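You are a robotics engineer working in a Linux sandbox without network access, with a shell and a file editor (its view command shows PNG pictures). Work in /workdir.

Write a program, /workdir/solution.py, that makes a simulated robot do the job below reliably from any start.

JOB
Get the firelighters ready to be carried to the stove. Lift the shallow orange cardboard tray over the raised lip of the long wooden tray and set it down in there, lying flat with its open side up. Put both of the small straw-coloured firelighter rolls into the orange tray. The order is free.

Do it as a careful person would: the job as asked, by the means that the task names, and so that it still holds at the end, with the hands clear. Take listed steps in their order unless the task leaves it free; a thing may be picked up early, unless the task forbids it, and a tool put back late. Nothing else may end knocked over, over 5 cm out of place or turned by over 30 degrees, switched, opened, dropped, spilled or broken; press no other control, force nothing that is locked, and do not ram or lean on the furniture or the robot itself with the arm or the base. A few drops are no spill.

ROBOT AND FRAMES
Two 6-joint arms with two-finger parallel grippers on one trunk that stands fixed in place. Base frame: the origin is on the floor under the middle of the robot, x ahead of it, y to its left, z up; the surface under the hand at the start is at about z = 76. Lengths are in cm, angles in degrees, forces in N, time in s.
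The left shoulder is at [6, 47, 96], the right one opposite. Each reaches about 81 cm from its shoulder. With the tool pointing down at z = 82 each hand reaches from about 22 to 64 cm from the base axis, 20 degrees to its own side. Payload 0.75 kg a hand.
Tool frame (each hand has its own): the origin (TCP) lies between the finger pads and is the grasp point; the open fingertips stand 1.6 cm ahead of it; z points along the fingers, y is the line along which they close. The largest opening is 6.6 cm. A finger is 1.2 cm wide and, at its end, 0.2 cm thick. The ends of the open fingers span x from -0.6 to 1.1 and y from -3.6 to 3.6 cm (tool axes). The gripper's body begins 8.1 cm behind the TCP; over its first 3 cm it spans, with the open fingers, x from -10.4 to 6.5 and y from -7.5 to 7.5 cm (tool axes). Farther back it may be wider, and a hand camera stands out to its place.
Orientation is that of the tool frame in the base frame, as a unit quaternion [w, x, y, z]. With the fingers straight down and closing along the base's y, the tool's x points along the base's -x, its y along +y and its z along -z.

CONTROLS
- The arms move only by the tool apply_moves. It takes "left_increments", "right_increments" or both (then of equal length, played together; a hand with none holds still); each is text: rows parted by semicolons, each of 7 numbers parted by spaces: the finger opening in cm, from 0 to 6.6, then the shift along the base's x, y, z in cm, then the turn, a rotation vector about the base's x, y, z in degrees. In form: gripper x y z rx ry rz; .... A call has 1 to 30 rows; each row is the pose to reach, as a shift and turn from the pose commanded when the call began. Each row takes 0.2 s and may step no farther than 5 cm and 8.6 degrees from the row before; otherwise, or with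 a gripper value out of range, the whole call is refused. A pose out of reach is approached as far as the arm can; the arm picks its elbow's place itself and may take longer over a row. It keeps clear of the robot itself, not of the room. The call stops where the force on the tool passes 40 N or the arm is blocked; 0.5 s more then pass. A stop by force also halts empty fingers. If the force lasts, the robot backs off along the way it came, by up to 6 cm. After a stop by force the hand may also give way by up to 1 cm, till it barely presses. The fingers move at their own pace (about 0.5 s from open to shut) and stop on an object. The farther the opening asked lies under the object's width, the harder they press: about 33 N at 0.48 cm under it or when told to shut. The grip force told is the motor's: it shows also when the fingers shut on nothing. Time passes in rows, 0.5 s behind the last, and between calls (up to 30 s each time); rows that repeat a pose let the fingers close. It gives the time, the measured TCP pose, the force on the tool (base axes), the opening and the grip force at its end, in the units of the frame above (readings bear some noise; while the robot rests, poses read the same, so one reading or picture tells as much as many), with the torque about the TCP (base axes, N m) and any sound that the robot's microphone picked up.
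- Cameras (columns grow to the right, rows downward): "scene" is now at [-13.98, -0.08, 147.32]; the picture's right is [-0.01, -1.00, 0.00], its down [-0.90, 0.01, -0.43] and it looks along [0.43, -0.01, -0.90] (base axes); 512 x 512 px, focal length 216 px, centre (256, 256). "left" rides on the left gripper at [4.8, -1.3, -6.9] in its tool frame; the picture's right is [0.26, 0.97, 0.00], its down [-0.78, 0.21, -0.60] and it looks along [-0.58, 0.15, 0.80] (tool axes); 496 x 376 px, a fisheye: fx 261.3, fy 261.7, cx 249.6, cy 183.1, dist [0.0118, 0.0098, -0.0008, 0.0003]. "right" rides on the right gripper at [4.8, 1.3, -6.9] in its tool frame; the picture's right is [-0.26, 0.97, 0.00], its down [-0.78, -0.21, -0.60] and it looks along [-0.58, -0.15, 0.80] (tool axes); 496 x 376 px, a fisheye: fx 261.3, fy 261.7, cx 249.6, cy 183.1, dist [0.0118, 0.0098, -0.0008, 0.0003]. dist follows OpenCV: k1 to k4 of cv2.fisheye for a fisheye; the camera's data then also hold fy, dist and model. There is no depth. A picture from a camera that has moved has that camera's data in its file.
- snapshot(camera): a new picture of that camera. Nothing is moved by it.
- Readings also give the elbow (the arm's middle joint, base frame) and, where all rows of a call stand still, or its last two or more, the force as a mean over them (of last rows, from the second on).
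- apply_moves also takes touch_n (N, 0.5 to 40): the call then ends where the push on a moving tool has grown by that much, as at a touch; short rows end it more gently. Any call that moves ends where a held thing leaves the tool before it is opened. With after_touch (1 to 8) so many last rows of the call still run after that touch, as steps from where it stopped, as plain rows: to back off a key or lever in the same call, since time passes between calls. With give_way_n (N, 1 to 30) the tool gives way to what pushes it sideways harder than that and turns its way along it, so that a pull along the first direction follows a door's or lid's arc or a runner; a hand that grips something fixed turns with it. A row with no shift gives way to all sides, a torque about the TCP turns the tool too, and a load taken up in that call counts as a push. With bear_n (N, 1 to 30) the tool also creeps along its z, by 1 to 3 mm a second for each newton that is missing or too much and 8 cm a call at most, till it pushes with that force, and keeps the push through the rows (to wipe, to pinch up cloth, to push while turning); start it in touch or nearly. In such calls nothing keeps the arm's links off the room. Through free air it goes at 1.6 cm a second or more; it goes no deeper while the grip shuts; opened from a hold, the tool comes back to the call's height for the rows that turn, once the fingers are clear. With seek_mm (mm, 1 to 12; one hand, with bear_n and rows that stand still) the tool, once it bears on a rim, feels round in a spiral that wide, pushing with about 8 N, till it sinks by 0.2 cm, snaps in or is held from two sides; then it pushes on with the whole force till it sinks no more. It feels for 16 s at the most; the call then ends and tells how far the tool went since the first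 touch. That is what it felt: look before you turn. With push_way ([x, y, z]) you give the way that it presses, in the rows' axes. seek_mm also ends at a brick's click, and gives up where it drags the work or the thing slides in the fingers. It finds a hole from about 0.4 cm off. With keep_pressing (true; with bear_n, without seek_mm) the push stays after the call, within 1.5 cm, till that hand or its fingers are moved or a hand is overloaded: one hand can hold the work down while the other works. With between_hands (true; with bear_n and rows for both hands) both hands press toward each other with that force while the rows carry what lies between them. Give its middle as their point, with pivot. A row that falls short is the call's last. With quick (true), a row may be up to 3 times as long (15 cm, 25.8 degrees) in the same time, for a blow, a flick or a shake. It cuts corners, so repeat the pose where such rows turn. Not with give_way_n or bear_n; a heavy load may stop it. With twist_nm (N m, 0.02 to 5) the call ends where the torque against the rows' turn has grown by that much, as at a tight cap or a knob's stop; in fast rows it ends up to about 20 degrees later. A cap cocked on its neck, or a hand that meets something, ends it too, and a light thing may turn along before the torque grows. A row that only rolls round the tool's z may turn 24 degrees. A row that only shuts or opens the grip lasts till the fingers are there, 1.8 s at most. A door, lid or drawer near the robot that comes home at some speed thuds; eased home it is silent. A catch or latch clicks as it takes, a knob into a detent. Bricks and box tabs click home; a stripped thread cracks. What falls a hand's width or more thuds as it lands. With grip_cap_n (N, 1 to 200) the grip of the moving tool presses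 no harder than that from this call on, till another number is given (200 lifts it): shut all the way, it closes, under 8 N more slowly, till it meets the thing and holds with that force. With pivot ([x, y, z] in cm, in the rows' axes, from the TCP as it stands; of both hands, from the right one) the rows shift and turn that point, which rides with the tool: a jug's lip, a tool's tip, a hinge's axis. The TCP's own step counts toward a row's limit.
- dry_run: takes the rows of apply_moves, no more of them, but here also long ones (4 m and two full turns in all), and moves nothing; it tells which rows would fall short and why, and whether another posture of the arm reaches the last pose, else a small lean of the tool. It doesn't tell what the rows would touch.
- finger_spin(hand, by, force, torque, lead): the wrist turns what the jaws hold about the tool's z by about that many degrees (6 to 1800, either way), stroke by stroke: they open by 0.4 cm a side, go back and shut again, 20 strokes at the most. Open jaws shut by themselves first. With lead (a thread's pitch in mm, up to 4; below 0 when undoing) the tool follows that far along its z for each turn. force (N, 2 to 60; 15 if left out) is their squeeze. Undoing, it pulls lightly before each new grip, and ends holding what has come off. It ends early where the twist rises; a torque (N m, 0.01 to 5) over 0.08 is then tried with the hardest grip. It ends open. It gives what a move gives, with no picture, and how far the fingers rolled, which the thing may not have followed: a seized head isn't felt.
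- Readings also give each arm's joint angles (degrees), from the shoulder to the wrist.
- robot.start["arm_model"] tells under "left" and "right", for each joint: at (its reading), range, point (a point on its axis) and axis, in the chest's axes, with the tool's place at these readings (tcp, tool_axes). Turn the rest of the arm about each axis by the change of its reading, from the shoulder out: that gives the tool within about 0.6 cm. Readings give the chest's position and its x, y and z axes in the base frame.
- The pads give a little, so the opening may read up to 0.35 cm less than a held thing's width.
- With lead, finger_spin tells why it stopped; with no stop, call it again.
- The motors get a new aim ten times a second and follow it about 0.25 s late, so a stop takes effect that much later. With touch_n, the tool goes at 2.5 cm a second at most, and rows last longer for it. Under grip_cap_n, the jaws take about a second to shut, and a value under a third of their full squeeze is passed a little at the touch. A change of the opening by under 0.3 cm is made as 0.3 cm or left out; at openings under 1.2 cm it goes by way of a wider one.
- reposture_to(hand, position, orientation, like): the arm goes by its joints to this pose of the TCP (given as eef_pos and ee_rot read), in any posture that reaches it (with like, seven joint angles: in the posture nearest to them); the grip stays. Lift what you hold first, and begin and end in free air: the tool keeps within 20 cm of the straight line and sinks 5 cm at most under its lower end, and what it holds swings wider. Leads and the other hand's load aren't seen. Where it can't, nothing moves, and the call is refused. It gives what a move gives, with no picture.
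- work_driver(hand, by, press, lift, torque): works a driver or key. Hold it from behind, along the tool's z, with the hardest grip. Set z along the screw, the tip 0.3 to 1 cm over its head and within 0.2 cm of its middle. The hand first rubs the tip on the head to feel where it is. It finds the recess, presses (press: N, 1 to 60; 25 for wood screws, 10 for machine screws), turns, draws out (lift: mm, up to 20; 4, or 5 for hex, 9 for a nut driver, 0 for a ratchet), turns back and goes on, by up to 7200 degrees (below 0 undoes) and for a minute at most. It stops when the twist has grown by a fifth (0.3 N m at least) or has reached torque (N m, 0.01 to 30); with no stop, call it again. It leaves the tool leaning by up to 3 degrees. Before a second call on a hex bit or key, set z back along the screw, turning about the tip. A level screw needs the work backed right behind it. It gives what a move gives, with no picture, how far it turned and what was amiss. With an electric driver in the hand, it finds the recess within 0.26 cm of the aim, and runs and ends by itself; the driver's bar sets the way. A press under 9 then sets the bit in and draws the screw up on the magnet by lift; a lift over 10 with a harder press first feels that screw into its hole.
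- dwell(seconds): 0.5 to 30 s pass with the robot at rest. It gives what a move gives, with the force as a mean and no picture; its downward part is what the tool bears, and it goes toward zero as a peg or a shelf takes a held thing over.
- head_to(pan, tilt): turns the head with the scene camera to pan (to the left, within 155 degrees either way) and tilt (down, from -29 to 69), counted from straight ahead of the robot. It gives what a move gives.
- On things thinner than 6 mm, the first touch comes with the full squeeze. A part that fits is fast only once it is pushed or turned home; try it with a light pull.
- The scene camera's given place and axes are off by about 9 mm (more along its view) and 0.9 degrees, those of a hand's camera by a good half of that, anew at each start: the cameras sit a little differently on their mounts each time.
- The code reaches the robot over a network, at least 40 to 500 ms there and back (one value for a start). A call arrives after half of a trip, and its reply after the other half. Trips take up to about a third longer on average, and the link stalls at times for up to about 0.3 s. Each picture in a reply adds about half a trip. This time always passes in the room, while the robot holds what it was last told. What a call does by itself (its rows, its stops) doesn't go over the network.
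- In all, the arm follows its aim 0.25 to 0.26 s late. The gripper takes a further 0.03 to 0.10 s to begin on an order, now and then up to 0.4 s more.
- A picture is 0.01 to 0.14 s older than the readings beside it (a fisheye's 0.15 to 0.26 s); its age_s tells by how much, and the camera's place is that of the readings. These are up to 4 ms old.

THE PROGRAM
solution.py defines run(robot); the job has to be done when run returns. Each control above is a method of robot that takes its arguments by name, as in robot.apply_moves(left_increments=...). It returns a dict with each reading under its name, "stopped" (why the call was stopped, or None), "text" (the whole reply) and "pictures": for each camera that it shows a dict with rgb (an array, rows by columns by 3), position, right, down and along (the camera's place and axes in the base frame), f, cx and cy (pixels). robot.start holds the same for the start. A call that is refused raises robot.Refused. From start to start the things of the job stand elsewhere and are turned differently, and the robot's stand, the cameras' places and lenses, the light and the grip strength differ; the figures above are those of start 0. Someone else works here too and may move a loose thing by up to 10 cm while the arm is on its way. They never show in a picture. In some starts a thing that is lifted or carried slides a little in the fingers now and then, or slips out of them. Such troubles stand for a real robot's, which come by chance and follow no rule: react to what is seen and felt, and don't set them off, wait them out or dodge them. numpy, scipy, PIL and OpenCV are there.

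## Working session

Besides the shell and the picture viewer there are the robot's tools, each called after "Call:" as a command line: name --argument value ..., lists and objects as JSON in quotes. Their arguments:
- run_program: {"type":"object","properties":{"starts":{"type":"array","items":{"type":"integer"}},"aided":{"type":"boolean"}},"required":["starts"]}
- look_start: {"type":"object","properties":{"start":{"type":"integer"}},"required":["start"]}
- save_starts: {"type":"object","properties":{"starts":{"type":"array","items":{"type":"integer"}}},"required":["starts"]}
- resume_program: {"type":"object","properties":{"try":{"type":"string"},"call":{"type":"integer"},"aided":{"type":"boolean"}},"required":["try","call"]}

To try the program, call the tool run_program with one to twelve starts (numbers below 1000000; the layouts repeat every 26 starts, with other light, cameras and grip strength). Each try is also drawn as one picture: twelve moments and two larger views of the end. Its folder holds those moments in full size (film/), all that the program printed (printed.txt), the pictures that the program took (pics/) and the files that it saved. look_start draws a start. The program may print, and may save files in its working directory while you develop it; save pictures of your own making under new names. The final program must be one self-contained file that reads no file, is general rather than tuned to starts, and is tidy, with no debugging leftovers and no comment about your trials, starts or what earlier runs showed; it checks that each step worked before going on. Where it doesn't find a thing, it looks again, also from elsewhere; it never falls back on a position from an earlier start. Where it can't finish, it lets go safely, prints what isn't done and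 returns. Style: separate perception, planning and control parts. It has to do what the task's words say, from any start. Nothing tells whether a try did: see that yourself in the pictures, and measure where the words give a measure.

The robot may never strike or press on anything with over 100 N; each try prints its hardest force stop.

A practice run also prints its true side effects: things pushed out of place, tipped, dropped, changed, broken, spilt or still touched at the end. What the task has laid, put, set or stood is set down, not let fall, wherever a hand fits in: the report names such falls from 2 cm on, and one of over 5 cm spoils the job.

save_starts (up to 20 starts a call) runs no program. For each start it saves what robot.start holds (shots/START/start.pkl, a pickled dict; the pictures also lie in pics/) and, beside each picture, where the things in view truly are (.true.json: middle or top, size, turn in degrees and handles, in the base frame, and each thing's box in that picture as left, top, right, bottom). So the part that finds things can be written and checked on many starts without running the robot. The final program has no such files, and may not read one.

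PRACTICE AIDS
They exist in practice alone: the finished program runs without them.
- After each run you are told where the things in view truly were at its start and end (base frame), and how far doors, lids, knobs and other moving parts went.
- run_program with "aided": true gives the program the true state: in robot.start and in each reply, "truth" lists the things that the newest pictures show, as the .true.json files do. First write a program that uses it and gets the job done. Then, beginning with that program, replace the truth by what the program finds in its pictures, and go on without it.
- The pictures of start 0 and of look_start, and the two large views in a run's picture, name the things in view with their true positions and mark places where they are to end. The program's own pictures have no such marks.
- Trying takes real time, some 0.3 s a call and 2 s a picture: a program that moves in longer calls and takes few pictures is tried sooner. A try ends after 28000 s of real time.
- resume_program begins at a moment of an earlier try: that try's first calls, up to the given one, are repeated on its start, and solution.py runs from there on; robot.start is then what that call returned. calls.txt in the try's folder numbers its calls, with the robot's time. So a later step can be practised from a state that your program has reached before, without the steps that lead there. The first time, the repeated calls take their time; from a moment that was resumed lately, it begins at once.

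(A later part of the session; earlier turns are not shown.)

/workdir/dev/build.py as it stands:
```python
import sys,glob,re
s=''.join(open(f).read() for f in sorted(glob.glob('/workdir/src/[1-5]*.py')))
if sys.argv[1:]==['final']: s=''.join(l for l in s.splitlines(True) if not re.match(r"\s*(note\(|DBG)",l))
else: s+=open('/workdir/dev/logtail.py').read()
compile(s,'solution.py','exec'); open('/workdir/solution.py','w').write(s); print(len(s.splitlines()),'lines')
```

View /workdir/runs/026_start68/film.png

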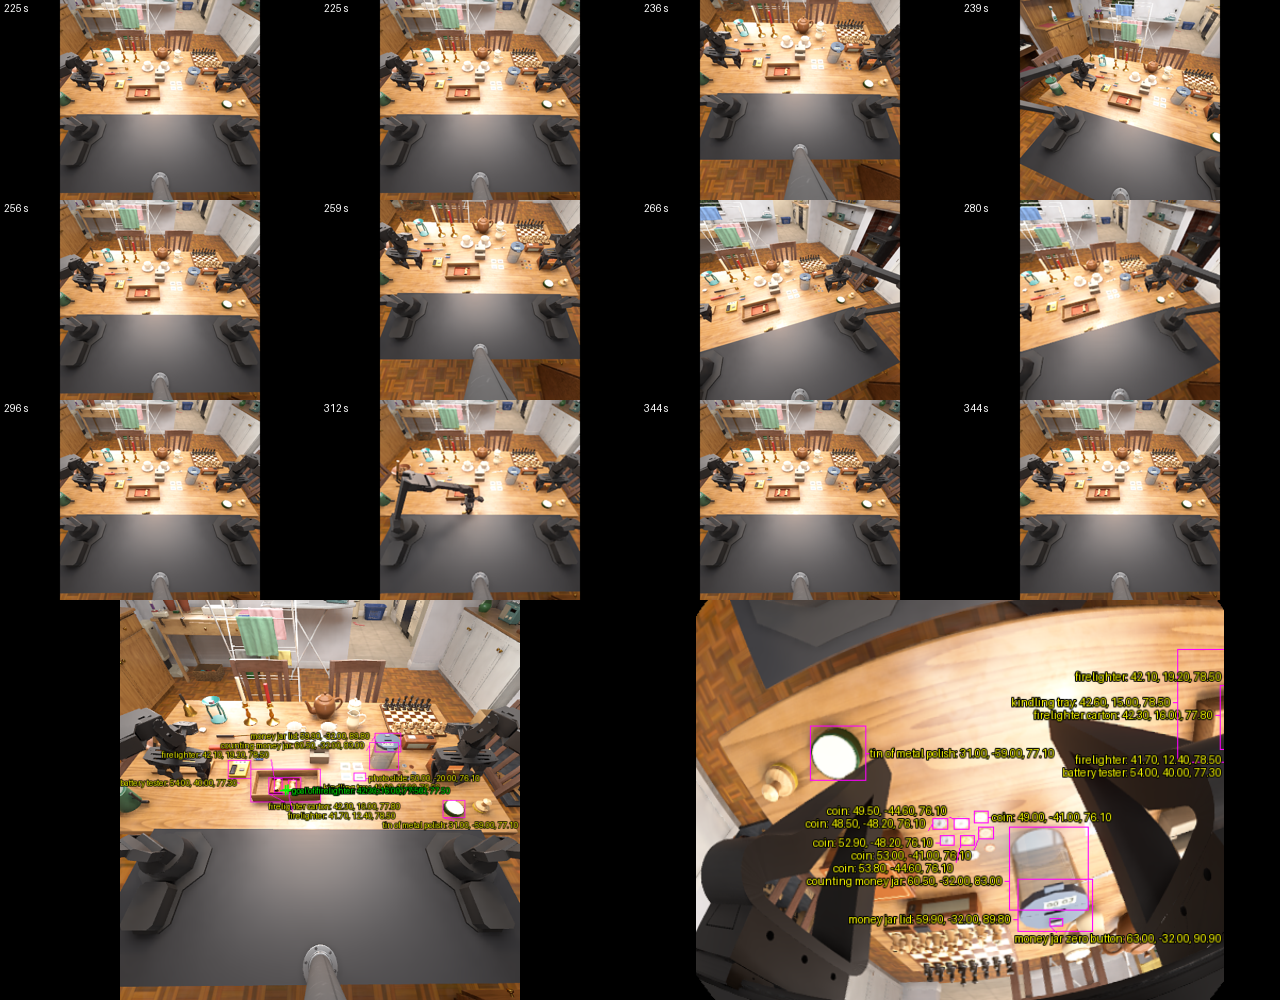

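```bash
cd /workdir && python dev/build.py final && python dev/lint.py; grep -n "DBG\|note(\|open(\|truth" solution.py; awk 'length>120' solution.py; cp solution.py dev/final_027.py; rm -rf dev/src_027; cp -r src dev/src_027
```

```text
1830 lines
unused global run
undefined corner
undefined bit
```

Call:
run_program --starts '[82,83,84,85,86,87,88,89,90,91,92,94]' --aided false

```text
start 82: the program ran to its end; ended at 157 s after 89 calls; force stops 0; side effects: none; picture: runs/027_start82/film.png
truly, at the start (base frame, cm): firelighter carton middle [44.7, -14.3, 77.0], turned 177.0 degrees; kindling tray middle [48.7, 12.5, 78.5], turned -90.0 degrees; firelighter middle [27.9, -9.9, 77.3], turned -176.0 degrees; firelighter middle [35.7, 17.4, 77.3], turned 105.0 degrees; photo slide middle [55.0, -18.5, 76.1], turned -90.0 degrees; photo slide middle [55.0, -25.0, 76.1], turned -89.0 degrees; money jar lid middle [64.9, -37.0, 89.8], turned to -0.0 degrees (shut 0.0, open 110.0); photo slide middle [62.0, -18.5, 76.1], turned -92.0 degrees; photo slide middle [62.0, -25.0, 76.1], turned -87.0 degrees; money jar zero button middle [68.0, -37.0, 90.9], slid to -0.0 (shut 0.0, open 0.2); counting money jar middle [65.5, -37.0, 83.0], turned -90.0 degrees; slide viewer middle [69.3, -5.0, 80.2], turned 90.0 degrees; slide viewer switch middle [71.9, -2.5, 84.9], turned to -0.0 degrees (shut 0.0, open 24.0)
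truly, at the end (base frame, cm): firelighter carton middle [47.7, 13.7, 77.8], turned -94.0 degrees; kindling tray middle [48.7, 12.5, 78.5], turned -90.0 degrees; firelighter middle [47.2, 9.8, 78.5], turned 175.0 degrees; firelighter middle [47.2, 16.6, 78.5], turned 176.0 degrees; tin of metal polish middle [36.0, -64.0, 77.1], turned -90.0 degrees; coin middle [54.0, -46.0, 76.1], turned -30.0 degrees; coin middle [54.6, -49.6, 76.1], turned -30.0 degrees; lantern crank middle [38.0, 71.1, 79.4], turned to 0.0 degrees (shut 0.0, open 360.0); coin middle [53.6, -53.2, 76.1], turned -30.0 degrees; money jar lid middle [64.9, -37.0, 89.8], turned to -0.0 degrees (shut 0.0, open 110.0); photo slide middle [55.0, -25.0, 76.1], turned -89.0 degrees; battery tester middle [59.0, 35.0, 77.3], turned -90.0 degrees; coin middle [58.1, -46.0, 76.1], turned -30.0 degrees
truly, parts that move: money jar lid turns from 0 (shut) to 110 (open) degrees: -0 at the start, -0 to -0 on the way, -0 at the end; money jar zero button slides from 0 (shut) to 2 (open) mm: -0 at the start, -0 to -0 on the way, -0 at the end; slide viewer switch turns from 0 (shut) to 24 (open) degrees: -0 at the start, -0 to -0 on the way, -0 at the end; battery tester button slides from 0 (shut) to 2 (open) mm: -0 at the start, -0 to -0 on the way, -0 at the end; lantern crank turns from 0 (shut) to 360 (open) degrees: 0 at the start, 0 to 0 on the way, 0 at the end
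Done: the orange tray lies in the wooden tray with both rolls in it.

start 83: the program ran to its end; ended at 128 s after 77 calls; force stops 0; side effects: none; picture: runs/027_start83/film.png
truly, at the start (base frame, cm): firelighter carton middle [38.9, -7.5, 77.0], turned -172.0 degrees; kindling tray middle [50.3, 17.9, 78.5], turned -4.0 degrees; firelighter middle [25.0, -2.4, 77.3], turned -135.0 degrees; firelighter middle [27.2, 7.8, 77.3], turned 3.0 degrees; photo slide middle [50.0, -13.5, 76.1], turned -90.0 degrees; photo slide middle [50.0, -20.0, 76.1], turned -89.0 degrees; photo slide middle [57.0, -13.5, 76.1], turned -92.0 degrees; money jar lid middle [59.9, -32.0, 89.8], turned to -0.0 degrees (shut 0.0, open 110.0); photo slide middle [57.0, -20.0, 76.1], turned -87.0 degrees; money jar zero button middle [63.0, -32.0, 90.9], slid to -0.0 (shut 0.0, open 0.2); counting money jar middle [60.5, -32.0, 83.0], turned -90.0 degrees; coin middle [49.0, -41.0, 76.1], turned -30.0 degrees; slide viewer middle [64.3, 0.0, 80.2], turned 90.0 degrees; slide viewer switch middle [66.9, 2.5, 84.9], turned to -0.0 degrees (shut 0.0, open 24.0); coin middle [49.5, -44.6, 76.1], turned -30.0 degrees; coin middle [48.5, -48.2, 76.1], turned -30.0 degrees
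truly, at the end (base frame, cm): firelighter carton middle [48.6, 18.3, 77.8], turned -177.0 degrees; kindling tray middle [50.3, 17.9, 78.5], turned -4.0 degrees; firelighter middle [45.8, 18.0, 78.5], turned 93.0 degrees; firelighter middle [51.8, 18.7, 78.5], turned -86.0 degrees; tin of metal polish middle [31.0, -59.0, 77.1], turned -90.0 degrees; coin middle [49.0, -41.0, 76.1], turned -30.0 degrees; coin middle [49.5, -44.6, 76.1], turned -30.0 degrees; coin middle [48.5, -48.2, 76.1], turned -30.0 degrees; money jar lid middle [59.9, -32.0, 89.8], turned to -0.0 degrees (shut 0.0, open 110.0); battery tester middle [54.0, 40.0, 77.3], turned -90.0 degrees; coin middle [53.0, -41.0, 76.1], turned -30.0 degrees; coin middle [53.8, -44.6, 76.1], turned -30.0 degrees; coin middle [52.9, -48.2, 76.1], turned -30.0 degrees; money jar zero button middle [63.0, -32.0, 90.9], slid to -0.0 (shut 0.0, open 0.2); photo slide middle [50.0, -20.0, 76.1], turned -89.0 degrees; counting money jar middle [60.5, -32.0, 83.0], turned -90.0 degrees
truly, parts that move: money jar lid turns from 0 (shut) to 110 (open) degrees: -0 at the start, -0 to -0 on the way, -0 at the end; money jar zero button slides from 0 (shut) to 2 (open) mm: -0 at the start, -0 to -0 on the way, -0 at the end; slide viewer switch turns from 0 (shut) to 24 (open) degrees: -0 at the start, -0 to -0 on the way, -0 at the end; battery tester button slides from 0 (shut) to 2 (open) mm: -0 at the start, -0 to -0 on the way, -0 at the end; music box lid turns from 0 (shut) to 95 (open) degrees: -0 at the start, -0 to -0 on the way, -0 at the end
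Done: the orange tray lies in the wooden tray with both rolls in it.

start 84: the program ran to its end; ended at 18 s after 10 calls; force stops 0; side effects: none; picture: runs/027_start84/film.png
truly, at the start (base frame, cm): firelighter carton middle [46.8, -10.3, 77.0], turned 173.0 degrees; kindling tray middle [39.0, 16.3, 78.5], turned -87.0 degrees; firelighter middle [30.4, -5.0, 77.3], turned -162.0 degrees; firelighter middle [22.9, 2.2, 77.3], turned 125.0 degrees; photo slide middle [50.0, -18.5, 76.1], turned -90.0 degrees; photo slide middle [50.0, -25.0, 76.1], turned -89.0 degrees; photo slide middle [57.0, -18.5, 76.1], turned -92.0 degrees; money jar lid middle [59.9, -37.0, 89.8], turned to -0.0 degrees (shut 0.0, open 110.0); photo slide middle [57.0, -25.0, 76.1], turned -87.0 degrees; money jar zero button middle [63.0, -37.0, 90.9], slid to -0.0 (shut 0.0, open 0.2); slide viewer switch middle [66.9, -2.5, 84.9], turned to -0.0 degrees (shut 0.0, open 24.0); slide viewer middle [64.3, -5.0, 80.2], turned 90.0 degrees; counting money jar middle [60.5, -37.0, 83.0], turned -90.0 degrees
truly, at the end (base frame, cm): firelighter carton middle [46.8, -10.3, 77.0], turned 173.0 degrees; kindling tray middle [39.0, 16.3, 78.5], turned -87.0 degrees; firelighter middle [30.4, -5.0, 77.3], turned -162.0 degrees; firelighter middle [22.9, 2.2, 77.3], turned 125.0 degrees; tin of metal polish middle [31.0, -64.0, 77.1], turned -90.0 degrees; coin middle [49.0, -46.0, 76.1], turned -30.0 degrees; battery tester button middle [52.0, 33.0, 78.4], slid to -0.0 (shut 0.0, open 0.2); money jar lid middle [59.9, -37.0, 89.8], turned to -0.0 degrees (shut 0.0, open 110.0); coin middle [49.5, -49.6, 76.1], turned -30.0 degrees; coin middle [48.5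, -53.2, 76.1], turned -30.0 degrees; photo slide middle [50.0, -25.0, 76.1], turned -89.0 degrees; battery tester middle [54.0, 35.0, 77.3], turned -90.0 degrees; coin middle [53.0, -46.0, 76.1], turned -30.0 degrees; money jar zero button middle [63.0, -37.0, 90.9], slid to -0.0 (shut 0.0, open 0.2); coin middle [53.8, -49.6, 76.1], turned -30.0 degrees; lantern crank middle [33.0, 71.0, 79.4], turned to 0.0 degrees (shut 0.0, open 360.0)
truly, parts that move: money jar lid turns from 0 (shut) to 110 (open) degrees: -0 at the start, -0 to -0 on the way, -0 at the end; money jar zero button slides from 0 (shut) to 2 (open) mm: -0 at the start, -0 to -0 on the way, -0 at the end; slide viewer switch turns from 0 (shut) to 24 (open) degrees: -0 at the start, -0 to -0 on the way, -0 at the end; battery tester button slides from 0 (shut) to 2 (open) mm: -0 at the start, -0 to -0 on the way, -0 at the end; lantern crank turns from 0 (shut) to 360 (open) degrees: 0 at the start, 0 to 0 on the way, 0 at the end
Not done: the wooden tray and the orange tray were not both found

start 85: the program ran to its end; ended at 248 s after 122 calls; force stops 2, the hardest at 40 N; side effects: none; picture: runs/027_start85/film.png
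truly, at the start (base frame, cm): firelighter carton middle [45.4, -13.2, 77.0], turned -169.0 degrees; kindling tray middle [43.0, 9.0, 78.5], turned 90.0 degrees; firelighter middle [22.6, -4.7, 77.3], turned 154.0 degrees; firelighter middle [23.8, 10.8, 77.3], turned 48.0 degrees; photo slide middle [50.0, -23.5, 76.1], turned -90.0 degrees; photo slide middle [50.0, -30.0, 76.1], turned -89.0 degrees; photo slide middle [57.0, -23.5, 76.1], turned -92.0 degrees; photo slide middle [57.0, -30.0, 76.1], turned -87.0 degrees; battery tester button middle [52.0, 28.0, 78.4], slid to -0.0 (shut 0.0, open 0.2); money jar lid middle [59.9, -42.0, 89.8], turned to -0.0 degrees (shut 0.0, open 110.0); slide viewer switch middle [66.9, -7.5, 84.9], turned to -0.0 degrees (shut 0.0, open 24.0); slide viewer middle [64.3, -10.0, 80.2], turned 90.0 degrees; battery tester middle [54.0, 30.0, 77.3], turned -90.0 degrees; counting money jar middle [60.5, -42.0, 83.0], turned -90.0 degrees; rechargeable battery middle [61.0, 22.0, 76.7], turned 180.0 degrees; coin middle [49.0, -51.0, 76.1], turned -30.0 degrees
truly, at the end (base frame, cm): firelighter carton middle [41.9, 8.4, 77.8], turned 89.0 degrees; kindling tray middle [43.0, 9.0, 78.5], turned 90.0 degrees; firelighter middle [42.6, 10.8, 78.5], turned 1.0 degrees; firelighter middle [41.5, 4.9, 78.5], turned 179.0 degrees; lantern crank middle [33.0, 66.0, 79.4], turned to 0.0 degrees (shut 0.0, open 360.0); photo slide middle [50.0, -30.0, 76.1], turned -89.0 degrees; money jar lid middle [59.9, -42.0, 89.8], turned to -0.0 degrees (shut 0.0, open 110.0); coin middle [49.0, -51.0, 76.1], turned -30.0 degrees; photo slide middle [50.0, -23.5, 76.1], turned -90.0 degrees; battery tester middle [54.0, 30.0, 77.3],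 turned -90.0 degrees; wind-up lantern middle [33.0, 73.0, 86.9], turned -90.0 degrees; coin middle [49.5, -54.6, 76.1], turned -30.0 degrees; money jar zero button middle [63.0, -42.0, 90.9], slid to -0.0 (shut 0.0, open 0.2); tin of metal polish middle [31.0, -69.0, 77.1], turned -90.0 degrees; coin middle [53.0, -51.0, 76.1], turned -30.0 degrees; coin middle [48.5, -58.2, 76.1], turned -30.0 degrees
truly, parts that move: battery tester button slides from 0 (shut) to 2 (open) mm: -0 at the start, -0 to -0 on the way, -0 at the end; money jar lid turns from 0 (shut) to 110 (open) degrees: -0 at the start, -0 to -0 on the way, -0 at the end; slide viewer switch turns from 0 (shut) to 24 (open) degrees: -0 at the start, -0 to -0 on the way, -0 at the end; lantern crank turns from 0 (shut) to 360 (open) degrees: 0 at the start, 0 to 0 on the way, 0 at the end; nutcracker lever turns from 0 (shut) to 61 (open) degrees: -0 at the start, -0 to -0 on the way, -0 at the end; lantern switch turns from 0 (shut) to 24 (open) degrees: -0 at the start, -0 to -0 on the way, -0 at the end; money jar zero button slides from 0 (shut) to 2 (open) mm: -0 at the start, -0 to -0 on the way, -0 at the end
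Looking again: the orange tray is not where it was expected
Looking again: the firelighter roll is not where it was expected
Looking again: the fingers did not get the firelighter roll
Looking again: the firelighter roll needs another grasp
Looking again: the left hand was stopped in row 8 (left hand): the force on the tool passed its limit at 40 N (the readings are from after the stop); the commanded pose is now the measured one
Done: the orange tray lies in the wooden tray with both rolls in it.

start 86: the program ran to its end; ended at 148 s after 87 calls; force stops 0; side effects: none; picture: runs/027_start86/film.png
truly, at the start (base frame, cm): firelighter carton middle [40.9, -12.9, 77.0], turned -79.0 degrees; kindling tray middle [53.4, 17.8, 78.5], turned -169.0 degrees; firelighter middle [26.5, -5.3, 77.3], turned -172.0 degrees; firelighter middle [30.0, 6.1, 77.3], turned 166.0 degrees; money jar lid middle [59.9, -32.0, 89.8], turned to -0.0 degrees (shut 0.0, open 110.0); photo slide middle [50.0, -20.0, 76.1], turned -89.0 degrees; money jar zero button middle [63.0, -32.0, 90.9], slid to -0.0 (shut 0.0, open 0.2); photo slide middle [50.0, -13.5, 76.1], turned -90.0 degrees; counting money jar middle [60.5, -32.0, 83.0], turned -90.0 degrees; photo slide middle [57.0, -20.0, 76.1], turned -87.0 degrees; photo slide middle [57.0, -13.5, 76.1], turned -92.0 degrees; coin middle [49.0, -41.0, 76.1], turned -30.0 degrees; coin middle [53.0, -41.0, 76.1], turned -30.0 degrees; coin middle [49.5, -44.6, 76.1], turned -30.0 degrees; battery tester button middle [52.0, 38.0, 78.4], slid to -0.0 (shut 0.0, open 0.2); coin middle [57.1, -41.0, 76.1], turned -30.0 degrees
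truly, at the end (base frame, cm): firelighter carton middle [51.6, 18.5, 77.8], turned 10.0 degrees; kindling tray middle [53.4, 17.8, 78.5], turned -169.0 degrees; firelighter middle [55.3, 19.5, 78.5], turned -80.0 degrees; firelighter middle [48.8, 18.4, 78.5], turned 101.0 degrees; tin of metal polish middle [31.0, -59.0, 77.1], turned -90.0 degrees; coin middle [49.0, -41.0, 76.1], turned -30.0 degrees; coin middle [49.5, -44.6, 76.1], turned -30.0 degrees; coin middle [48.5, -48.2, 76.1], turned -30.0 degrees; money jar lid middle [59.9, -32.0, 89.8], turned to -0.0 degrees (shut 0.0, open 110.0); battery tester middle [54.0, 40.0, 77.3], turned -90.0 degrees; coin middle [53.0, -41.0, 76.1], turned -30.0 degrees; coin middle [53.8, -44.6, 76.1], turned -30.0 degrees; coin middle [52.9, -48.2, 76.1], turned -30.0 degrees; money jar zero button middle [63.0, -32.0, 90.9], slid to -0.0 (shut 0.0, open 0.2); photo slide middle [50.0, -20.0, 76.1], turned -89.0 degrees; counting money jar middle [60.5, -32.0, 83.0], turned -90.0 degrees
truly, parts that move: money jar lid turns from 0 (shut) to 110 (open) degrees: -0 at the start, -0 to -0 on the way, -0 at the end; money jar zero button slides from 0 (shut) to 2 (open) mm: -0 at the start, -0 to -0 on the way, -0 at the end; battery tester button slides from 0 (shut) to 2 (open) mm: -0 at the start, -0 to -0 on the way, -0 at the end; slide viewer switch turns from 0 (shut) to 24 (open) degrees: -0 at the start, -0 to -0 on the way, -0 at the end
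Done: the orange tray lies in the wooden tray with both rolls in it.

start 87: the program ran to its end; ended at 175 s after 88 calls; force stops 0; side effects: none; picture: runs/027_start87/film.png
truly, at the start (base frame, cm): firelighter carton middle [50.5, -15.6, 77.0], turned -80.0 degrees; kindling tray middle [44.4, 15.8, 78.5], turned 89.0 degrees; firelighter middle [31.1, -11.4, 77.3], turned -142.0 degrees; firelighter middle [31.1, 5.4, 77.3], turned -54.0 degrees; photo slide middle [55.0, -28.5, 76.1], turned -90.0 degrees; battery tester button middle [57.0, 23.0, 78.4], slid to -0.0 (shut 0.0, open 0.2); photo slide middle [55.0, -35.0, 76.1], turned -89.0 degrees; photo slide middle [62.0, -28.5, 76.1], turned -92.0 degrees; battery tester middle [59.0, 25.0, 77.3], turned -90.0 degrees; slide viewer switch middle [71.9, -12.5, 84.9], turned to -0.0 degrees (shut 0.0, open 24.0); photo slide middle [62.0, -35.0, 76.1], turned -87.0 degrees; slide viewer middle [69.3, -15.0, 80.2], turned 90.0 degrees; money jar lid middle [64.9, -47.0, 89.8], turned to -0.0 degrees (shut 0.0, open 110.0); rechargeable battery middle [66.0, 17.0, 76.7], turned 180.0 degrees
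truly, at the end (base frame, cm): firelighter carton middle [44.2, 15.9, 77.8], turned 88.0 degrees; kindling tray middle [44.4, 15.8, 78.5], turned 89.0 degrees; firelighter middle [43.9, 12.4, 78.5], turned 178.0 degrees; firelighter middle [44.1, 19.0, 78.5], turned -3.0 degrees; lantern crank middle [38.0, 61.0, 79.4], turned to 0.0 degrees (shut 0.0, open 360.0); wind-up lantern middle [38.0, 68.0, 86.9], turned -90.0 degrees; photo slide middle [55.0, -35.0, 76.1], turned -89.0 degrees; photo slide middle [55.0, -28.5, 76.1], turned -90.0 degrees; nutcracker lever middle [60.0, 56.3, 92.8], turned to -0.0 degrees (shut 0.0, open 61.0); money jar lid middle [64.9, -47.0, 89.8], turned to -0.0 degrees (shut 0.0, open 110.0); coin middle [54.0, -56.0, 76.1], turned -30.0 degrees; battery tester button middle [57.0, 23.0, 78.4], slid to -0.0 (shut 0.0, open 0.2)
truly, parts that move: battery tester button slides from 0 (shut) to 2 (open) mm: -0 at the start, -0 to -0 on the way, -0 at the end; slide viewer switch turns from 0 (shut) to 24 (open) degrees: -0 at the start, -0 to -0 on the way, -0 at the end; money jar lid turns from 0 (shut) to 110 (open) degrees: -0 at the start, -0 to -0 on the way, -0 at the end; lantern crank turns from 0 (shut) to 360 (open) degrees: 0 at the start, 0 to 0 on the way, 0 at the end; lantern switch turns from 0 (shut) to 24 (open) degrees: -0 at the start, -0 to -0 on the way, -0 at the end; nutcracker lever turns from 0 (shut) to 61 (open) degrees: -0 at the start, -0 to -0 on the way, -0 at the end; lighter trigger slides from 0 (shut) to 4 (open) mm: -0 at the start, -0 to -0 on the way, -0 at the end
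Done: the orange tray lies in the wooden tray with both rolls in it.

start 88: the program ran to its end; ended at 124 s after 66 calls; force stops 0; side effects: none; picture: runs/027_start88/film.png
truly, at the start (base frame, cm): firelighter carton middle [39.5, -8.3, 77.0], turned -30.0 degrees; kindling tray middle [49.5, 21.5, 78.5], turned 87.0 degrees; firelighter middle [35.6, 10.1, 77.3], turned 142.0 degrees; firelighter middle [28.5, 16.1, 77.3], turned -115.0 degrees; battery tester button middle [57.0, 43.0, 78.4], slid to -0.0 (shut 0.0, open 0.2); photo slide middle [55.0, -8.5, 76.1], turned -90.0 degrees; battery tester middle [59.0, 45.0, 77.3], turned -90.0 degrees; photo slide middle [55.0, -15.0, 76.1], turned -89.0 degrees; rechargeable battery middle [66.0, 37.0, 76.7], turned -180.0 degrees; photo slide middle [62.0, -8.5, 76.1], turned -92.0 degrees; money jar lid middle [64.9, -27.0, 89.8], turned to -0.0 degrees (shut 0.0, open 110.0); photo slide middle [62.0, -15.0, 76.1], turned -87.0 degrees; rechargeable battery middle [70.0, 37.0, 76.7], turned -180.0 degrees; money jar zero button middle [68.0, -27.0, 90.9], slid to -0.0 (shut 0.0, open 0.2); counting money jar middle [65.5, -27.0, 83.0], turned -90.0 degrees; slide viewer switch middle [71.9, 7.5, 84.9], turned to -0.0 degrees (shut 0.0, open 24.0)
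truly, at the end (base frame, cm): firelighter carton middle [48.7, 22.2, 77.8], turned 87.0 degrees; kindling tray middle [49.5, 21.5, 78.5], turned 87.0 degrees; firelighter middle [49.0, 25.1, 78.5], turned 178.0 degrees; firelighter middle [48.5, 19.4, 78.5], turned -2.0 degrees; tin of metal polish middle [36.0, -54.0, 77.1], turned -90.0 degrees; coin middle [53.6, -43.2, 76.1], turned -30.0 degrees; coin middle [54.0, -36.0, 76.1], turned -30.0 degrees; felt polishing block middle [37.0, -67.0, 78.9], turned -90.0 degrees; coin middle [54.6, -39.6, 76.1], turned -30.0 degrees; coin middle [58.0, -36.0, 76.1], turned -30.0 degrees; coin middle [57.9, -43.2, 76.1], turned -30.0 degrees; music box lid middle [57.9, -58.0, 83.5], turned to -0.0 degrees (shut 0.0, open 95.0); battery tester middle [59.0, 45.0, 77.3], turned -90.0 degrees; coin middle [58.8, -39.6, 76.1], turned -30.0 degrees; money jar lid middle [64.9, -27.0, 89.8], turned to -0.0 degrees (shut 0.0, open 110.0)
truly, parts that move: battery tester button slides from 0 (shut) to 2 (open) mm: -0 at the start, -0 to -0 on the way, -0 at the end; money jar lid turns from 0 (shut) to 110 (open) degrees: -0 at the start, -0 to -0 on the way, -0 at the end; money jar zero button slides from 0 (shut) to 2 (open) mm: -0 at the start, -0 to -0 on the way, -0 at the end; slide viewer switch turns from 0 (shut) to 24 (open) degrees: -0 at the start, -0 to -0 on the way, -0 at the end; music box lid turns from 0 (shut) to 95 (open) degrees: -0 at the start, -0 to -0 on the way, -0 at the end
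Done: the orange tray lies in the wooden tray with both rolls in it.

start 89: the program ran to its end; ended at 255 s after 118 calls; force stops 0; side effects: none; picture: runs/027_start89/film.png
truly, at the start (base frame, cm): firelighter carton middle [51.2, -17.3, 77.0], turned -89.0 degrees; kindling tray middle [49.6, 20.9, 78.5], turned 20.0 degrees; firelighter middle [37.2, -10.2, 77.3], turned 61.0 degrees; firelighter middle [40.6, 3.4, 77.3], turned -136.0 degrees; photo slide middle [60.0, -20.0, 76.1], turned -89.0 degrees; photo slide middle [60.0, -13.5, 76.1], turned -90.0 degrees; money jar lid middle [69.9, -32.0, 89.8], turned to -0.0 degrees (shut 0.0, open 110.0); coin middle [59.0, -41.0, 76.1], turned -30.0 degrees; slide viewer switch middle [76.9, 2.5, 84.9], turned to -0.0 degrees (shut 0.0, open 24.0); money jar zero button middle [73.0, -32.0, 90.9], slid to -0.0 (shut 0.0, open 0.2); photo slide middle [67.0, -20.0, 76.1], turned -87.0 degrees; slide viewer middle [74.3, 0.0, 80.2], turned 90.0 degrees; photo slide middle [67.0, -13.5, 76.1], turned -92.0 degrees; counting money jar middle [70.5, -32.0, 83.0], turned -90.0 degrees; battery tester middle [64.0, 40.0, 77.3], turned -90.0 degrees; rechargeable battery middle [71.0, 32.0, 76.7], turned 180.0 degrees
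truly, at the end (base frame, cm): firelighter carton middle [49.8, 21.6, 77.8], turned -161.0 degrees; kindling tray middle [49.6, 20.9, 78.5], turned 20.0 degrees; firelighter middle [46.8, 20.9, 78.5], turned 110.0 degrees; firelighter middle [52.2, 22.9, 78.5], turned -70.0 degrees; tin of metal polish middle [41.0, -59.0, 77.1], turned -90.0 degrees; coin middle [59.0, -41.0, 76.1], turned -30.0 degrees; coin middle [58.5, -48.2, 76.1], turned -30.0 degrees; coin middle [59.5, -44.6, 76.1], turned -30.0 degrees
truly, parts that move: money jar lid turns from 0 (shut) to 110 (open) degrees: -0 at the start, -0 to -0 on the way, -0 at the end; slide viewer switch turns from 0 (shut) to 24 (open) degrees: -0 at the start, -0 to -0 on the way, -0 at the end; money jar zero button slides from 0 (shut) to 2 (open) mm: -0 at the start, -0 to -0 on the way, -0 at the end; battery tester button slides from 0 (shut) to 2 (open) mm: -0 at the start, -0 to -0 on the way, -0 at the end; lighter trigger slides from 0 (shut) to 4 (open) mm: -0 at the start, -0 to -0 on the way, -0 at the end
Looking again: the orange tray is not where it was expected
Done: the orange tray lies in the wooden tray with both rolls in it.

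start 90: the program ran to its end; ended at 120 s after 71 calls; force stops 0; side effects: none; picture: runs/027_start90/film.png
truly, at the start (base frame, cm): firelighter carton middle [45.4, -7.0, 77.0], turned 169.0 degrees; kindling tray middle [53.0, 19.0, 78.5], turned 90.0 degrees; firelighter middle [40.3, 4.5, 77.3], turned -76.0 degrees; firelighter middle [37.5, 14.6, 77.3], turned 2.0 degrees; photo slide middle [60.0, -13.5, 76.1], turned -90.0 degrees; photo slide middle [60.0, -20.0, 76.1], turned -89.0 degrees; photo slide middle [67.0, -13.5, 76.1], turned -92.0 degrees; money jar lid middle [69.9, -32.0, 89.8], turned to -0.0 degrees (shut 0.0, open 110.0); photo slide middle [67.0, -20.0, 76.1], turned -87.0 degrees
truly, at the end (base frame, cm): firelighter carton middle [51.9, 19.5, 77.8], turned -86.0 degrees; kindling tray middle [53.0, 19.0, 78.5], turned 90.0 degrees; firelighter middle [51.2, 23.4, 78.5], turned 4.0 degrees; firelighter middle [52.1, 16.8, 78.5], turned 3.0 degrees; tin of metal polish middle [41.0, -59.0, 77.1], turned -90.0 degrees; coin middle [59.0, -41.0, 76.1], turned -30.0 degrees
truly, parts that move: money jar lid turns from 0 (shut) to 110 (open) degrees: -0 at the start, -0 to -0 on the way, -0 at the end; slide viewer switch turns from 0 (shut) to 24 (open) degrees: -0 at the start, -0 to -0 on the way, -0 at the end; money jar zero button slides from 0 (shut) to 2 (open) mm: -0 at the start, -0 to -0 on the way, -0 at the end; battery tester button slides from 0 (shut) to 2 (open) mm: -0 at the start, -0 to -0 on the way, -0 at the end
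Done: the orange tray lies in the wooden tray with both rolls in it.

start 91: the program ran to its end; ended at 151 s after 87 calls; force stops 0; side effects: none; picture: runs/027_start91/film.png
truly, at the start (base frame, cm): firelighter carton middle [44.0, -18.0, 77.0], turned -27.0 degrees; kindling tray middle [48.0, 14.0, 78.5], turned 90.0 degrees; firelighter middle [28.0, -9.9, 77.3], turned 136.0 degrees; firelighter middle [33.2, 18.6, 77.3], turned 85.0 degrees; battery tester button middle [57.0, 33.0, 78.4], slid to -0.0 (shut 0.0, open 0.2); battery tester middle [59.0, 35.0, 77.3], turned -90.0 degrees; photo slide middle [55.0, -18.5, 76.1], turned -90.0 degrees; rechargeable battery middle [66.0, 27.0, 76.7], turned 180.0 degrees
truly, at the end (base frame, cm): firelighter carton middle [47.5, 15.2, 77.8], turned -89.0 degrees; kindling tray middle [48.0, 14.0, 78.5], turned 90.0 degrees; firelighter middle [47.5, 12.3, 78.5], turned -179.0 degrees; firelighter middle [46.6, 18.5, 78.5], turned -179.0 degrees; tin of metal polish middle [36.0, -64.0, 77.1], turned -90.0 degrees; coin middle [54.0, -46.0, 76.1], turned -30.0 degrees; coin middle [54.5, -49.6, 76.1], turned -30.0 degrees; coin middle [53.5, -53.2, 76.1], turned -30.0 degrees; money jar lid middle [64.9, -37.0, 89.8], turned to -0.0 degrees (shut 0.0, open 110.0); photo slide middle [55.0, -25.0, 76.1], turned -89.0 degrees; lantern crank middle [38.0, 71.0, 79.4], turned to 0.0 degrees (shut 0.0, open 360.0); battery tester middle [59.0, 35.0, 77.3], turned -90.0 degrees; coin middle [58.0, -46.0, 76.1], turned -30.0 degrees
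truly, parts that move: battery tester button slides from 0 (shut) to 2 (open) mm: -0 at the start, -0 to -0 on the way, -0 at the end; lantern crank turns from 0 (shut) to 360 (open) degrees: 0 at the start, 0 to 0 on the way, 0 at the end; money jar lid turns from 0 (shut) to 110 (open) degrees: -0 at the start, -0 to -0 on the way, -0 at the end; money jar zero button slides from 0 (shut) to 2 (open) mm: -0 at the start, -0 to -0 on the way, -0 at the end; slide viewer switch turns from 0 (shut) to 24 (open) degrees: -0 at the start, -0 to -0 on the way, -0 at the end; lighter trigger slides from 0 (shut) to 4 (open) mm: -0 at the start, -0 to -0 on the way, -0 at the end
Done: the orange tray lies in the wooden tray with both rolls in it.

start 92: the program ran to its end; ended at 167 s after 92 calls; force stops 0; side effects: none; picture: runs/027_start92/film.png
truly, at the start (base frame, cm): firelighter carton middle [42.6, -16.1, 77.0], turned 84.0 degrees; kindling tray middle [48.0, 14.0, 78.5], turned 90.0 degrees; firelighter middle [32.3, -10.6, 77.3], turned 142.0 degrees; firelighter middle [29.0, 0.4, 77.3], turned 86.0 degrees; money jar lid middle [64.9, -37.0, 89.8], turned to -0.0 degrees (shut 0.0, open 110.0); money jar zero button middle [68.0, -37.0, 90.9], slid to -0.0 (shut 0.0, open 0.2); photo slide middle [55.0, -25.0, 76.1], turned -89.0 degrees; photo slide middle [55.0, -18.5, 76.1], turned -90.0 degrees; counting money jar middle [65.5, -37.0, 83.0], turned -90.0 degrees; coin middle [54.0, -46.0, 76.1], turned -30.0 degrees; battery tester button middle [57.0, 33.0, 78.4], slid to -0.0 (shut 0.0, open 0.2); photo slide middle [62.0, -25.0, 76.1], turned -87.0 degrees; photo slide middle [62.0, -18.5, 76.1], turned -92.0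 degrees; coin middle [58.0, -46.0, 76.1], turned -30.0 degrees; coin middle [54.5, -49.6, 76.1], turned -30.0 degrees; slide viewer switch middle [71.9, -2.5, 84.9], turned to -0.0 degrees (shut 0.0, open 24.0)
truly, at the end (base frame, cm): firelighter carton middle [47.7, 14.1, 77.8], turned 87.0 degrees; kindling tray middle [48.0, 14.0, 78.5], turned 90.0 degrees; firelighter middle [47.2, 10.9, 78.5], turned 176.0 degrees; firelighter middle [47.5, 16.9, 78.5], turned 177.0 degrees; tin of metal polish middle [36.0, -64.0, 77.1], turned -90.0 degrees; coin middle [54.0, -46.0, 76.1], turned -30.0 degrees; coin middle [54.5, -49.6, 76.1], turned -30.0 degrees; coin middle [53.5, -53.2, 76.1], turned -30.0 degrees; lantern crank middle [38.0, 71.0, 79.4], turned to 0.0 degrees (shut 0.0, open 360.0); money jar lid middle [64.9, -37.0, 89.8], turned to -0.0 degrees (shut 0.0, open 110.0); photo slide middle [55.0, -25.0, 76.1], turned -89.0 degrees; battery tester middle [59.0, 35.0, 77.3], turned -90.0 degrees; coin middle [58.0, -46.0, 76.1], turned -30.0 degrees
truly, parts that move: money jar lid turns from 0 (shut) to 110 (open) degrees: -0 at the start, -0 to -0 on the way, -0 at the end; money jar zero button slides from 0 (shut) to 2 (open) mm: -0 at the start, -0 to -0 on the way, -0 at the end; battery tester button slides from 0 (shut) to 2 (open) mm: -0 at the start, -0 to -0 on the way, -0 at the end; slide viewer switch turns from 0 (shut) to 24 (open) degrees: -0 at the start, -0 to -0 on the way, -0 at the end; lantern crank turns from 0 (shut) to 360 (open) degrees: 0 at the start, 0 to 0 on the way, 0 at the end; lighter trigger slides from 0 (shut) to 4 (open) mm: -0 at the start, -0 to -0 on the way, -0 at the end
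Done: the orange tray lies in the wooden tray with both rolls in it.

start 94: the program ran to its end; ended at 184 s after 116 calls; force stops 0; side effects: none; picture: runs/027_start94/film.png
truly, at the start (base frame, cm): firelighter carton middle [39.4, -14.9, 77.0], turned -62.0 degrees; kindling tray middle [42.6, 15.0, 78.5], turned 92.0 degrees; firelighter middle [31.8, -3.8, 77.3], turned -3.0 degrees; firelighter middle [23.8, 12.0, 77.3], turned -75.0 degrees; money jar lid middle [59.9, -32.0, 89.8], turned to -0.0 degrees (shut 0.0, open 110.0); photo slide middle [50.0, -20.0, 76.1], turned -89.0 degrees; photo slide middle [50.0, -13.5, 76.1], turned -90.0 degrees; money jar zero button middle [63.0, -32.0, 90.9], slid to -0.0 (shut 0.0, open 0.2); photo slide middle [57.0, -20.0, 76.1], turned -87.0 degrees; photo slide middle [57.0, -13.5, 76.1], turned -92.0 degrees; counting money jar middle [60.5, -32.0, 83.0], turned -90.0 degrees; coin middle [49.0, -41.0, 76.1], turned -30.0 degrees
truly, at the end (base frame, cm): firelighter carton middle [41.1, 16.2, 77.8], turned -89.0 degrees; kindling tray middle [42.6, 15.0, 78.5], turned 92.0 degrees; firelighter middle [40.9, 12.6, 78.5], turned 1.0 degrees; firelighter middle [40.6, 19.9, 78.5], turned -179.0 degrees; tin of metal polish middle [31.0, -59.0, 77.1], turned -90.0 degrees; coin middle [49.0, -41.0, 76.1], turned -30.0 degrees; coin middle [49.5, -44.6, 76.1], turned -30.0 degrees; coin middle [48.5, -48.2, 76.1], turned -30.0 degrees; money jar lid middle [59.9, -32.0, 89.8], turned to -0.0 degrees (shut 0.0, open 110.0); battery tester middle [54.0, 40.0, 77.3], turned -90.0 degrees; coin middle [53.0, -41.0, 76.1], turned -30.0 degrees; coin middle [53.8, -44.6,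 76.1], turned -30.0 degrees; coin middle [52.9, -48.2, 76.1], turned -30.0 degrees; money jar zero button middle [63.0, -32.0, 90.9], slid to -0.0 (shut 0.0, open 0.2); photo slide middle [50.0, -20.0, 76.1], turned -89.0 degrees; counting money jar middle [60.5, -32.0, 83.0], turned -90.0 degrees
truly, parts that move: money jar lid turns from 0 (shut) to 110 (open) degrees: -0 at the start, -0 to -0 on the way, -0 at the end; money jar zero button slides from 0 (shut) to 2 (open) mm: -0 at the start, -0 to -0 on the way, -0 at the end; battery tester button slides from 0 (shut) to 2 (open) mm: -0 at the start, -0 to -0 on the way, -0 at the end; slide viewer switch turns from 0 (shut) to 24 (open) degrees: -0 at the start, -0 to -0 on the way, -0 at the end; music box lid turns from 0 (shut) to 95 (open) degrees: -0 at the start, -0 to -0 on the way, -0 at the end
Done: the orange tray lies in the wooden tray with both rolls in it.
```

```bash
cd /workdir; ls runs/027_start84 runs/027_start84/pics; cat runs/027_start84/calls.txt; cat src/2f_scene.py src/2b_tray.py
```

```text
runs/027_start84:
calls.txt
film
film.png
pics
printed.txt
solution.py

runs/027_start84/pics:
000_left.json
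000_left.png
000_right.json
000_right.png
000_scene.json
000_scene.png
005_scene.json
005_scene.png
008_scene.json
008_scene.png
010_scene.json
010_scene.png
012_scene.json
012_scene.png
1 2.7 s apply_moves
2 5.1 s apply_moves
3 6.4 s head_to
4 6.5 s snapshot
5 13.1 s head_to
6 13.2 s snapshot
7 15.2 s head_to
8 15.3 s snapshot
9 17.5 s head_to
10 17.6 s snapshot


# ======================================================================================
# Perception: what is where
# ======================================================================================

ROLL_COUNT = 2


class Scene:
    """The things of the job, as the head camera places them, with what the hand cameras have added."""

    def __init__(self):
        self.tray = self.carton = self.ground = None
        self.packed = []            # rolls that lie in the carton
        self.loose = []             # where the other rolls most likely are
        self.maybe = []             # spots that look only a little like a roll
        self.doubted = []           # spots where a close look showed no roll
        self.disturbed = False      # something was handled since the last close look at the carton

    @property
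    def things(self):
        return [self.tray, self.carton, *self.packed, *self.loose]

    @property
    def carton_at_tray(self):
        outline = transform(self.carton.pose, underside(CARTON))
        return self.tray.surrounds(outline, TRAY.wall + 1.0).any()

    @property
    def carton_flat(self):
        """Whether the carton lies flat, rather than leaning or perched on the wooden tray's rim."""
        return self.carton.tilt < LEVEL and self.carton.centre[2] < self.tray.centre[2] + 1.0

    @property
    def carton_seated(self):
        """Whether the carton lies flat on the floor of the wooden tray."""
        return self.carton_flat and self.tray.surrounds(self.carton.corners, 1.3).all()

    @property
    def left_to_do(self):
        missing = ROLL_COUNT - len(self.packed)
        return ([] if self.carton_seated else ["the orange tray does not lie flat in the wooden tray"]) + (
            [f"{missing} of the rolls not in the orange tray"] if missing else [])

    def move_carton(self, carton):
        """Take a new pose for the carton; what is in it goes along."""
        if self.carton is None:
            self.carton = carton
            return
        carton = carton.facing_like(self.carton)
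        for roll in self.packed:
            roll.pose = carton.pose @ np.linalg.inv(self.carton.pose) @ roll.pose
        self.carton.pose, self.carton.measured = carton.pose, carton.measured

    def follow_tray(self, view):
        """Find the tray again; a carton in it goes along. Tells whether it has been moved."""
        tray = find_tray(view, self.tray)
        if tray is None:
            return False
        tray = tray.facing_like(self.tray)
        if self.carton_seated and not self.carton.measured:
            self.move_carton(Thing(CARTON, tray.pose @ np.linalg.inv(self.tray.pose) @ self.carton.pose))
        moved = norm(tray.corners - self.tray.corners).max() > 1.8
        self.tray.pose = tray.pose
        return moved

    def survey(self, view):
        """Take in a picture of the whole table. Tells whether it shows the tray and the carton."""
        self.tray = (self.tray and find_tray(view, self.tray)) or find_tray(view)
        if self.tray is None:
            return False
        if self.carton is None or not self.carton.measured or self.carton_flat:
            carton, misfit = find_carton(view, self.tray)
            if misfit > 60:
                return False
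            self.move_carton(carton)

        spots = [(likeness - 0.18 * sum(norm(roll.centre - spot) < 2.5 for spot in self.doubted), roll)
                 for likeness, roll in likely_rolls(view, self.tray, self.carton)
                 if not self.carton.surrounds(roll.centre, 1.0)]
        DBG['spots']=sorted([(round(l,3),r.centre[:2].round()) for l,r in spots],key=lambda s:-s[0])[:4]
        known = [roll for roll in self.loose if roll.measured]
        self.set_loose(known + best_first(spot for spot in spots if spot[0] > 0.55))
        self.maybe = apart(best_first(spot for spot in spots if spot[0] > 0.2))[:4]
        self.ground = Ground(view, self.things)
        return True

    def set_loose(self, rolls):
        self.loose = apart(rolls)[:ROLL_COUNT - len(self.packed)]

    def sort_rolls(self, view):
        """Take in which rolls a hand camera sees lying properly in the carton, and which have to be taken again."""
        seen = rolls_in_sight(view, self.carton.centre + (CARTON.floor_z + ROLL.half[2]) * UP)
        if self.packed:    # the roll that was laid first is the lower one
            seen.sort(key=lambda roll: norm(roll.centre - self.packed[0].centre))
        inside = []
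        for roll in seen:
            within_walls = self.carton.surrounds(transform(roll.pose, ROLL_ENDS), 0.2).all()
            if within_walls and not any(leans_on(roll, other) for other in inside):
                inside.append(roll)
        self.packed = apart(inside + [roll for roll in self.packed if spot_taken(view, roll, seen)])[:ROLL_COUNT]
        astray = [roll for roll in seen if roll not in inside and self.tray.surrounds(roll.centre, 0.5)]
        self.set_loose(astray + self.loose)


class Cameras:
    """Takes pictures and places them in the scene's frame."""

    def __init__(self, link):
        self.link = link
        self.head_error, self.mount_errors = None, {}
        self.tints = {camera: measure_tint(picture) for camera, picture in link.readings["pictures"].items()}
        self.open_fingers = {hand: [link.readings["pictures"][hand]] for hand in HANDS}

    def picture(self, camera):
        return tinted(self.link.picture(camera), self.tints[camera])

    def head_view(self):
        picture = self.picture("scene")
        if self.head_error is None:
            self.head_error = measure_head_error(picture)
        return View(picture, (0, 0, self.head_error or 0))

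    def hand_view(self, arm):
        picture = self.picture(arm.hand)
        picture = dict(picture, position=picture["position"] - self.link.offset)
        if self.mount_errors.get(arm.hand) is None and arm.gap > WIDE_OPEN - 0.2:
            self.open_fingers[arm.hand].append(picture)
            self.mount_errors[arm.hand] = measure_mount_error(self.open_fingers[arm.hand], arm.pose)
        mount_error = self.mount_errors.get(arm.hand)
        return hand_view(picture, np.zeros(3) if mount_error is None else mount_error, arm.pose, arm.gap)


# ======================================================================================
# Perception: the wooden tray
# ======================================================================================

def tray_edges(spacing):
    """Points on the top and bottom edges of the walls' faces: place, edge direction, face normal, way into the face."""
    edges = []
    for quarter, inner, top in product(range(4), (False, True), (False, True)):
        half_length, half_depth = (TRAY.half[:2] if quarter % 2 == 0 else TRAY.half[1::-1]) - inner * TRAY.wall
        z = TRAY.half[2] if top else TRAY.floor_z if inner else -TRAY.half[2]
        turn = pose(turn=90 * quarter * UP)[:3, :3]
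        for along in np.linspace(-1, 1, int(2 * half_length / spacing)) * (half_length - 0.8):
            edges.append(np.array([[along, half_depth, z], [1, 0, 0], [0, -1 if inner else 1, 0],
                                   [0, 0, -1 if top else 1]]) @ turn.T)
    return np.moveaxis(np.array(edges), 1, 0)


def tray_contrast(view, poses, spacing, blur):
    """How much darker the walls' faces are than the rim, floor and table beside them, if the tray stood so."""
    places, *directions = tray_edges(spacing)
    places = transform(poses, places)
    along, normal, inward = (transform(poses, direction) - poses[:, None, :3, 3] for direction in directions)
    facing = np.sum((view.eye - places) * normal, -1) / norm(view.eye - places)
    pixels = view.project(places)
    along, inward = (view.project(places + direction) - pixels for direction in (along, inward))
    across = along[..., ::-1] * [1, -1] / norm(along)[..., None]
    across *= np.sign(np.sum(across * inward, -1))[..., None] * (0.3 + blur)
    wood = ~grown(view.hidden | (view.redness > ORANGE), 1)
    brightness = smoothed(view.brightness, blur)
    step = view.at(brightness, pixels - across) - view.at(brightness, pixels + across)
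    weights = ramp(facing, 0.0, 0.2)
    seen = view.at(wood, pixels - across) * view.at(wood, pixels + across)
    return np.sum(weights * seen * np.tanh(step / 0.25), -1) / np.sum(weights, -1)


def best_tray_poses(view, around, reach, steps, spacing, blur, count=1):
    shifts = [np.arange(-half, half + step / 2, step) for half, step in zip(reach, steps)]
    spots = around + np.stack(np.meshgrid(*shifts, indexing="ij"), -1)
    x, y, yaw = spots.reshape(-1, 3).T
    poses = level_poses(x, y, TABLE_Z + TRAY.half[2], yaw)
    batches = np.array_split(poses, 1 + len(poses) // 8000)
    scores = np.concatenate([tray_contrast(view, batch, spacing, blur) for batch in batches]).reshape(spots.shape[:-1])
    peaks = scores == ndimage.maximum_filter(scores, 5)
    best = np.argsort(-scores[peaks])[:count]
    return list(zip(scores[peaks][best], spots[peaks][best]))


def find_tray(view, near=None):
    """The wooden tray in a picture of the head camera, anywhere or up to a hand's width from where it was."""
    if near is None:
        guesses = best_tray_poses(view, (*WORK_MIDDLE[:2], 0), (*WORK_HALF, 90), (1.5, 1.5, 7.5), 5.0, 2.0, count=6)
    else:
        guesses = best_tray_poses(view, (*near.centre[:2], near.yaw), (12, 12, 30), (1.2, 1.2, 6), 4.0, 1.6, count=4)
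    fits = []
    for _, spot in guesses:
        [(_, spot)] = best_tray_poses(view, spot, (1.6, 1.6, 6), (0.4, 0.4, 2), 2.0, 0.8)
        fits += best_tray_poses(view, spot, (0.45, 0.45, 1.5), (0.15, 0.15, 0.5), 1.0, 0.6)
    score, (x, y, yaw) = max(fits, key=lambda fit: fit[0] - (0.008 * norm(fit[1][:2] - near.centre[:2]) if near else 0))
    DBG.update(tray=sorted([(round(s,2),p.round(1)) for s,p in fits],key=lambda f:-f[0]))
    return Thing(TRAY, level_poses(x, y, TABLE_Z + TRAY.half[2], yaw)) if score > 0.33 else None


def measure_head_error(picture):
    """How far the head camera sits off its given place along its view, from the size at which it sees the tray."""
    view = View(picture)
    tray = find_tray(view)
    if tray is None:
        return None
    eye, ray, scores = view.eye, tray.centre - view.eye, {}
    for error in np.arange(-6, 6.1, 0.5):
        view.eye = eye + error * view.axes[2]
        x, y, _ = view.eye + ray * (tray.centre[2] - view.eye[2]) / ray[2]
        [(_, spot)] = best_tray_poses(view, (x, y, tray.yaw), (1.2, 0.8, 1.5), (0.4, 0.4, 1.5), 2.0, 0.8)
        [(score, _)] = best_tray_poses(view, spot, (0.3, 0.3, 1), (0.15, 0.15, 0.5), 1.0, 0.6)
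        scores[error] = score - 0.002 * error ** 2
    return max(scores, key=scores.get)
```

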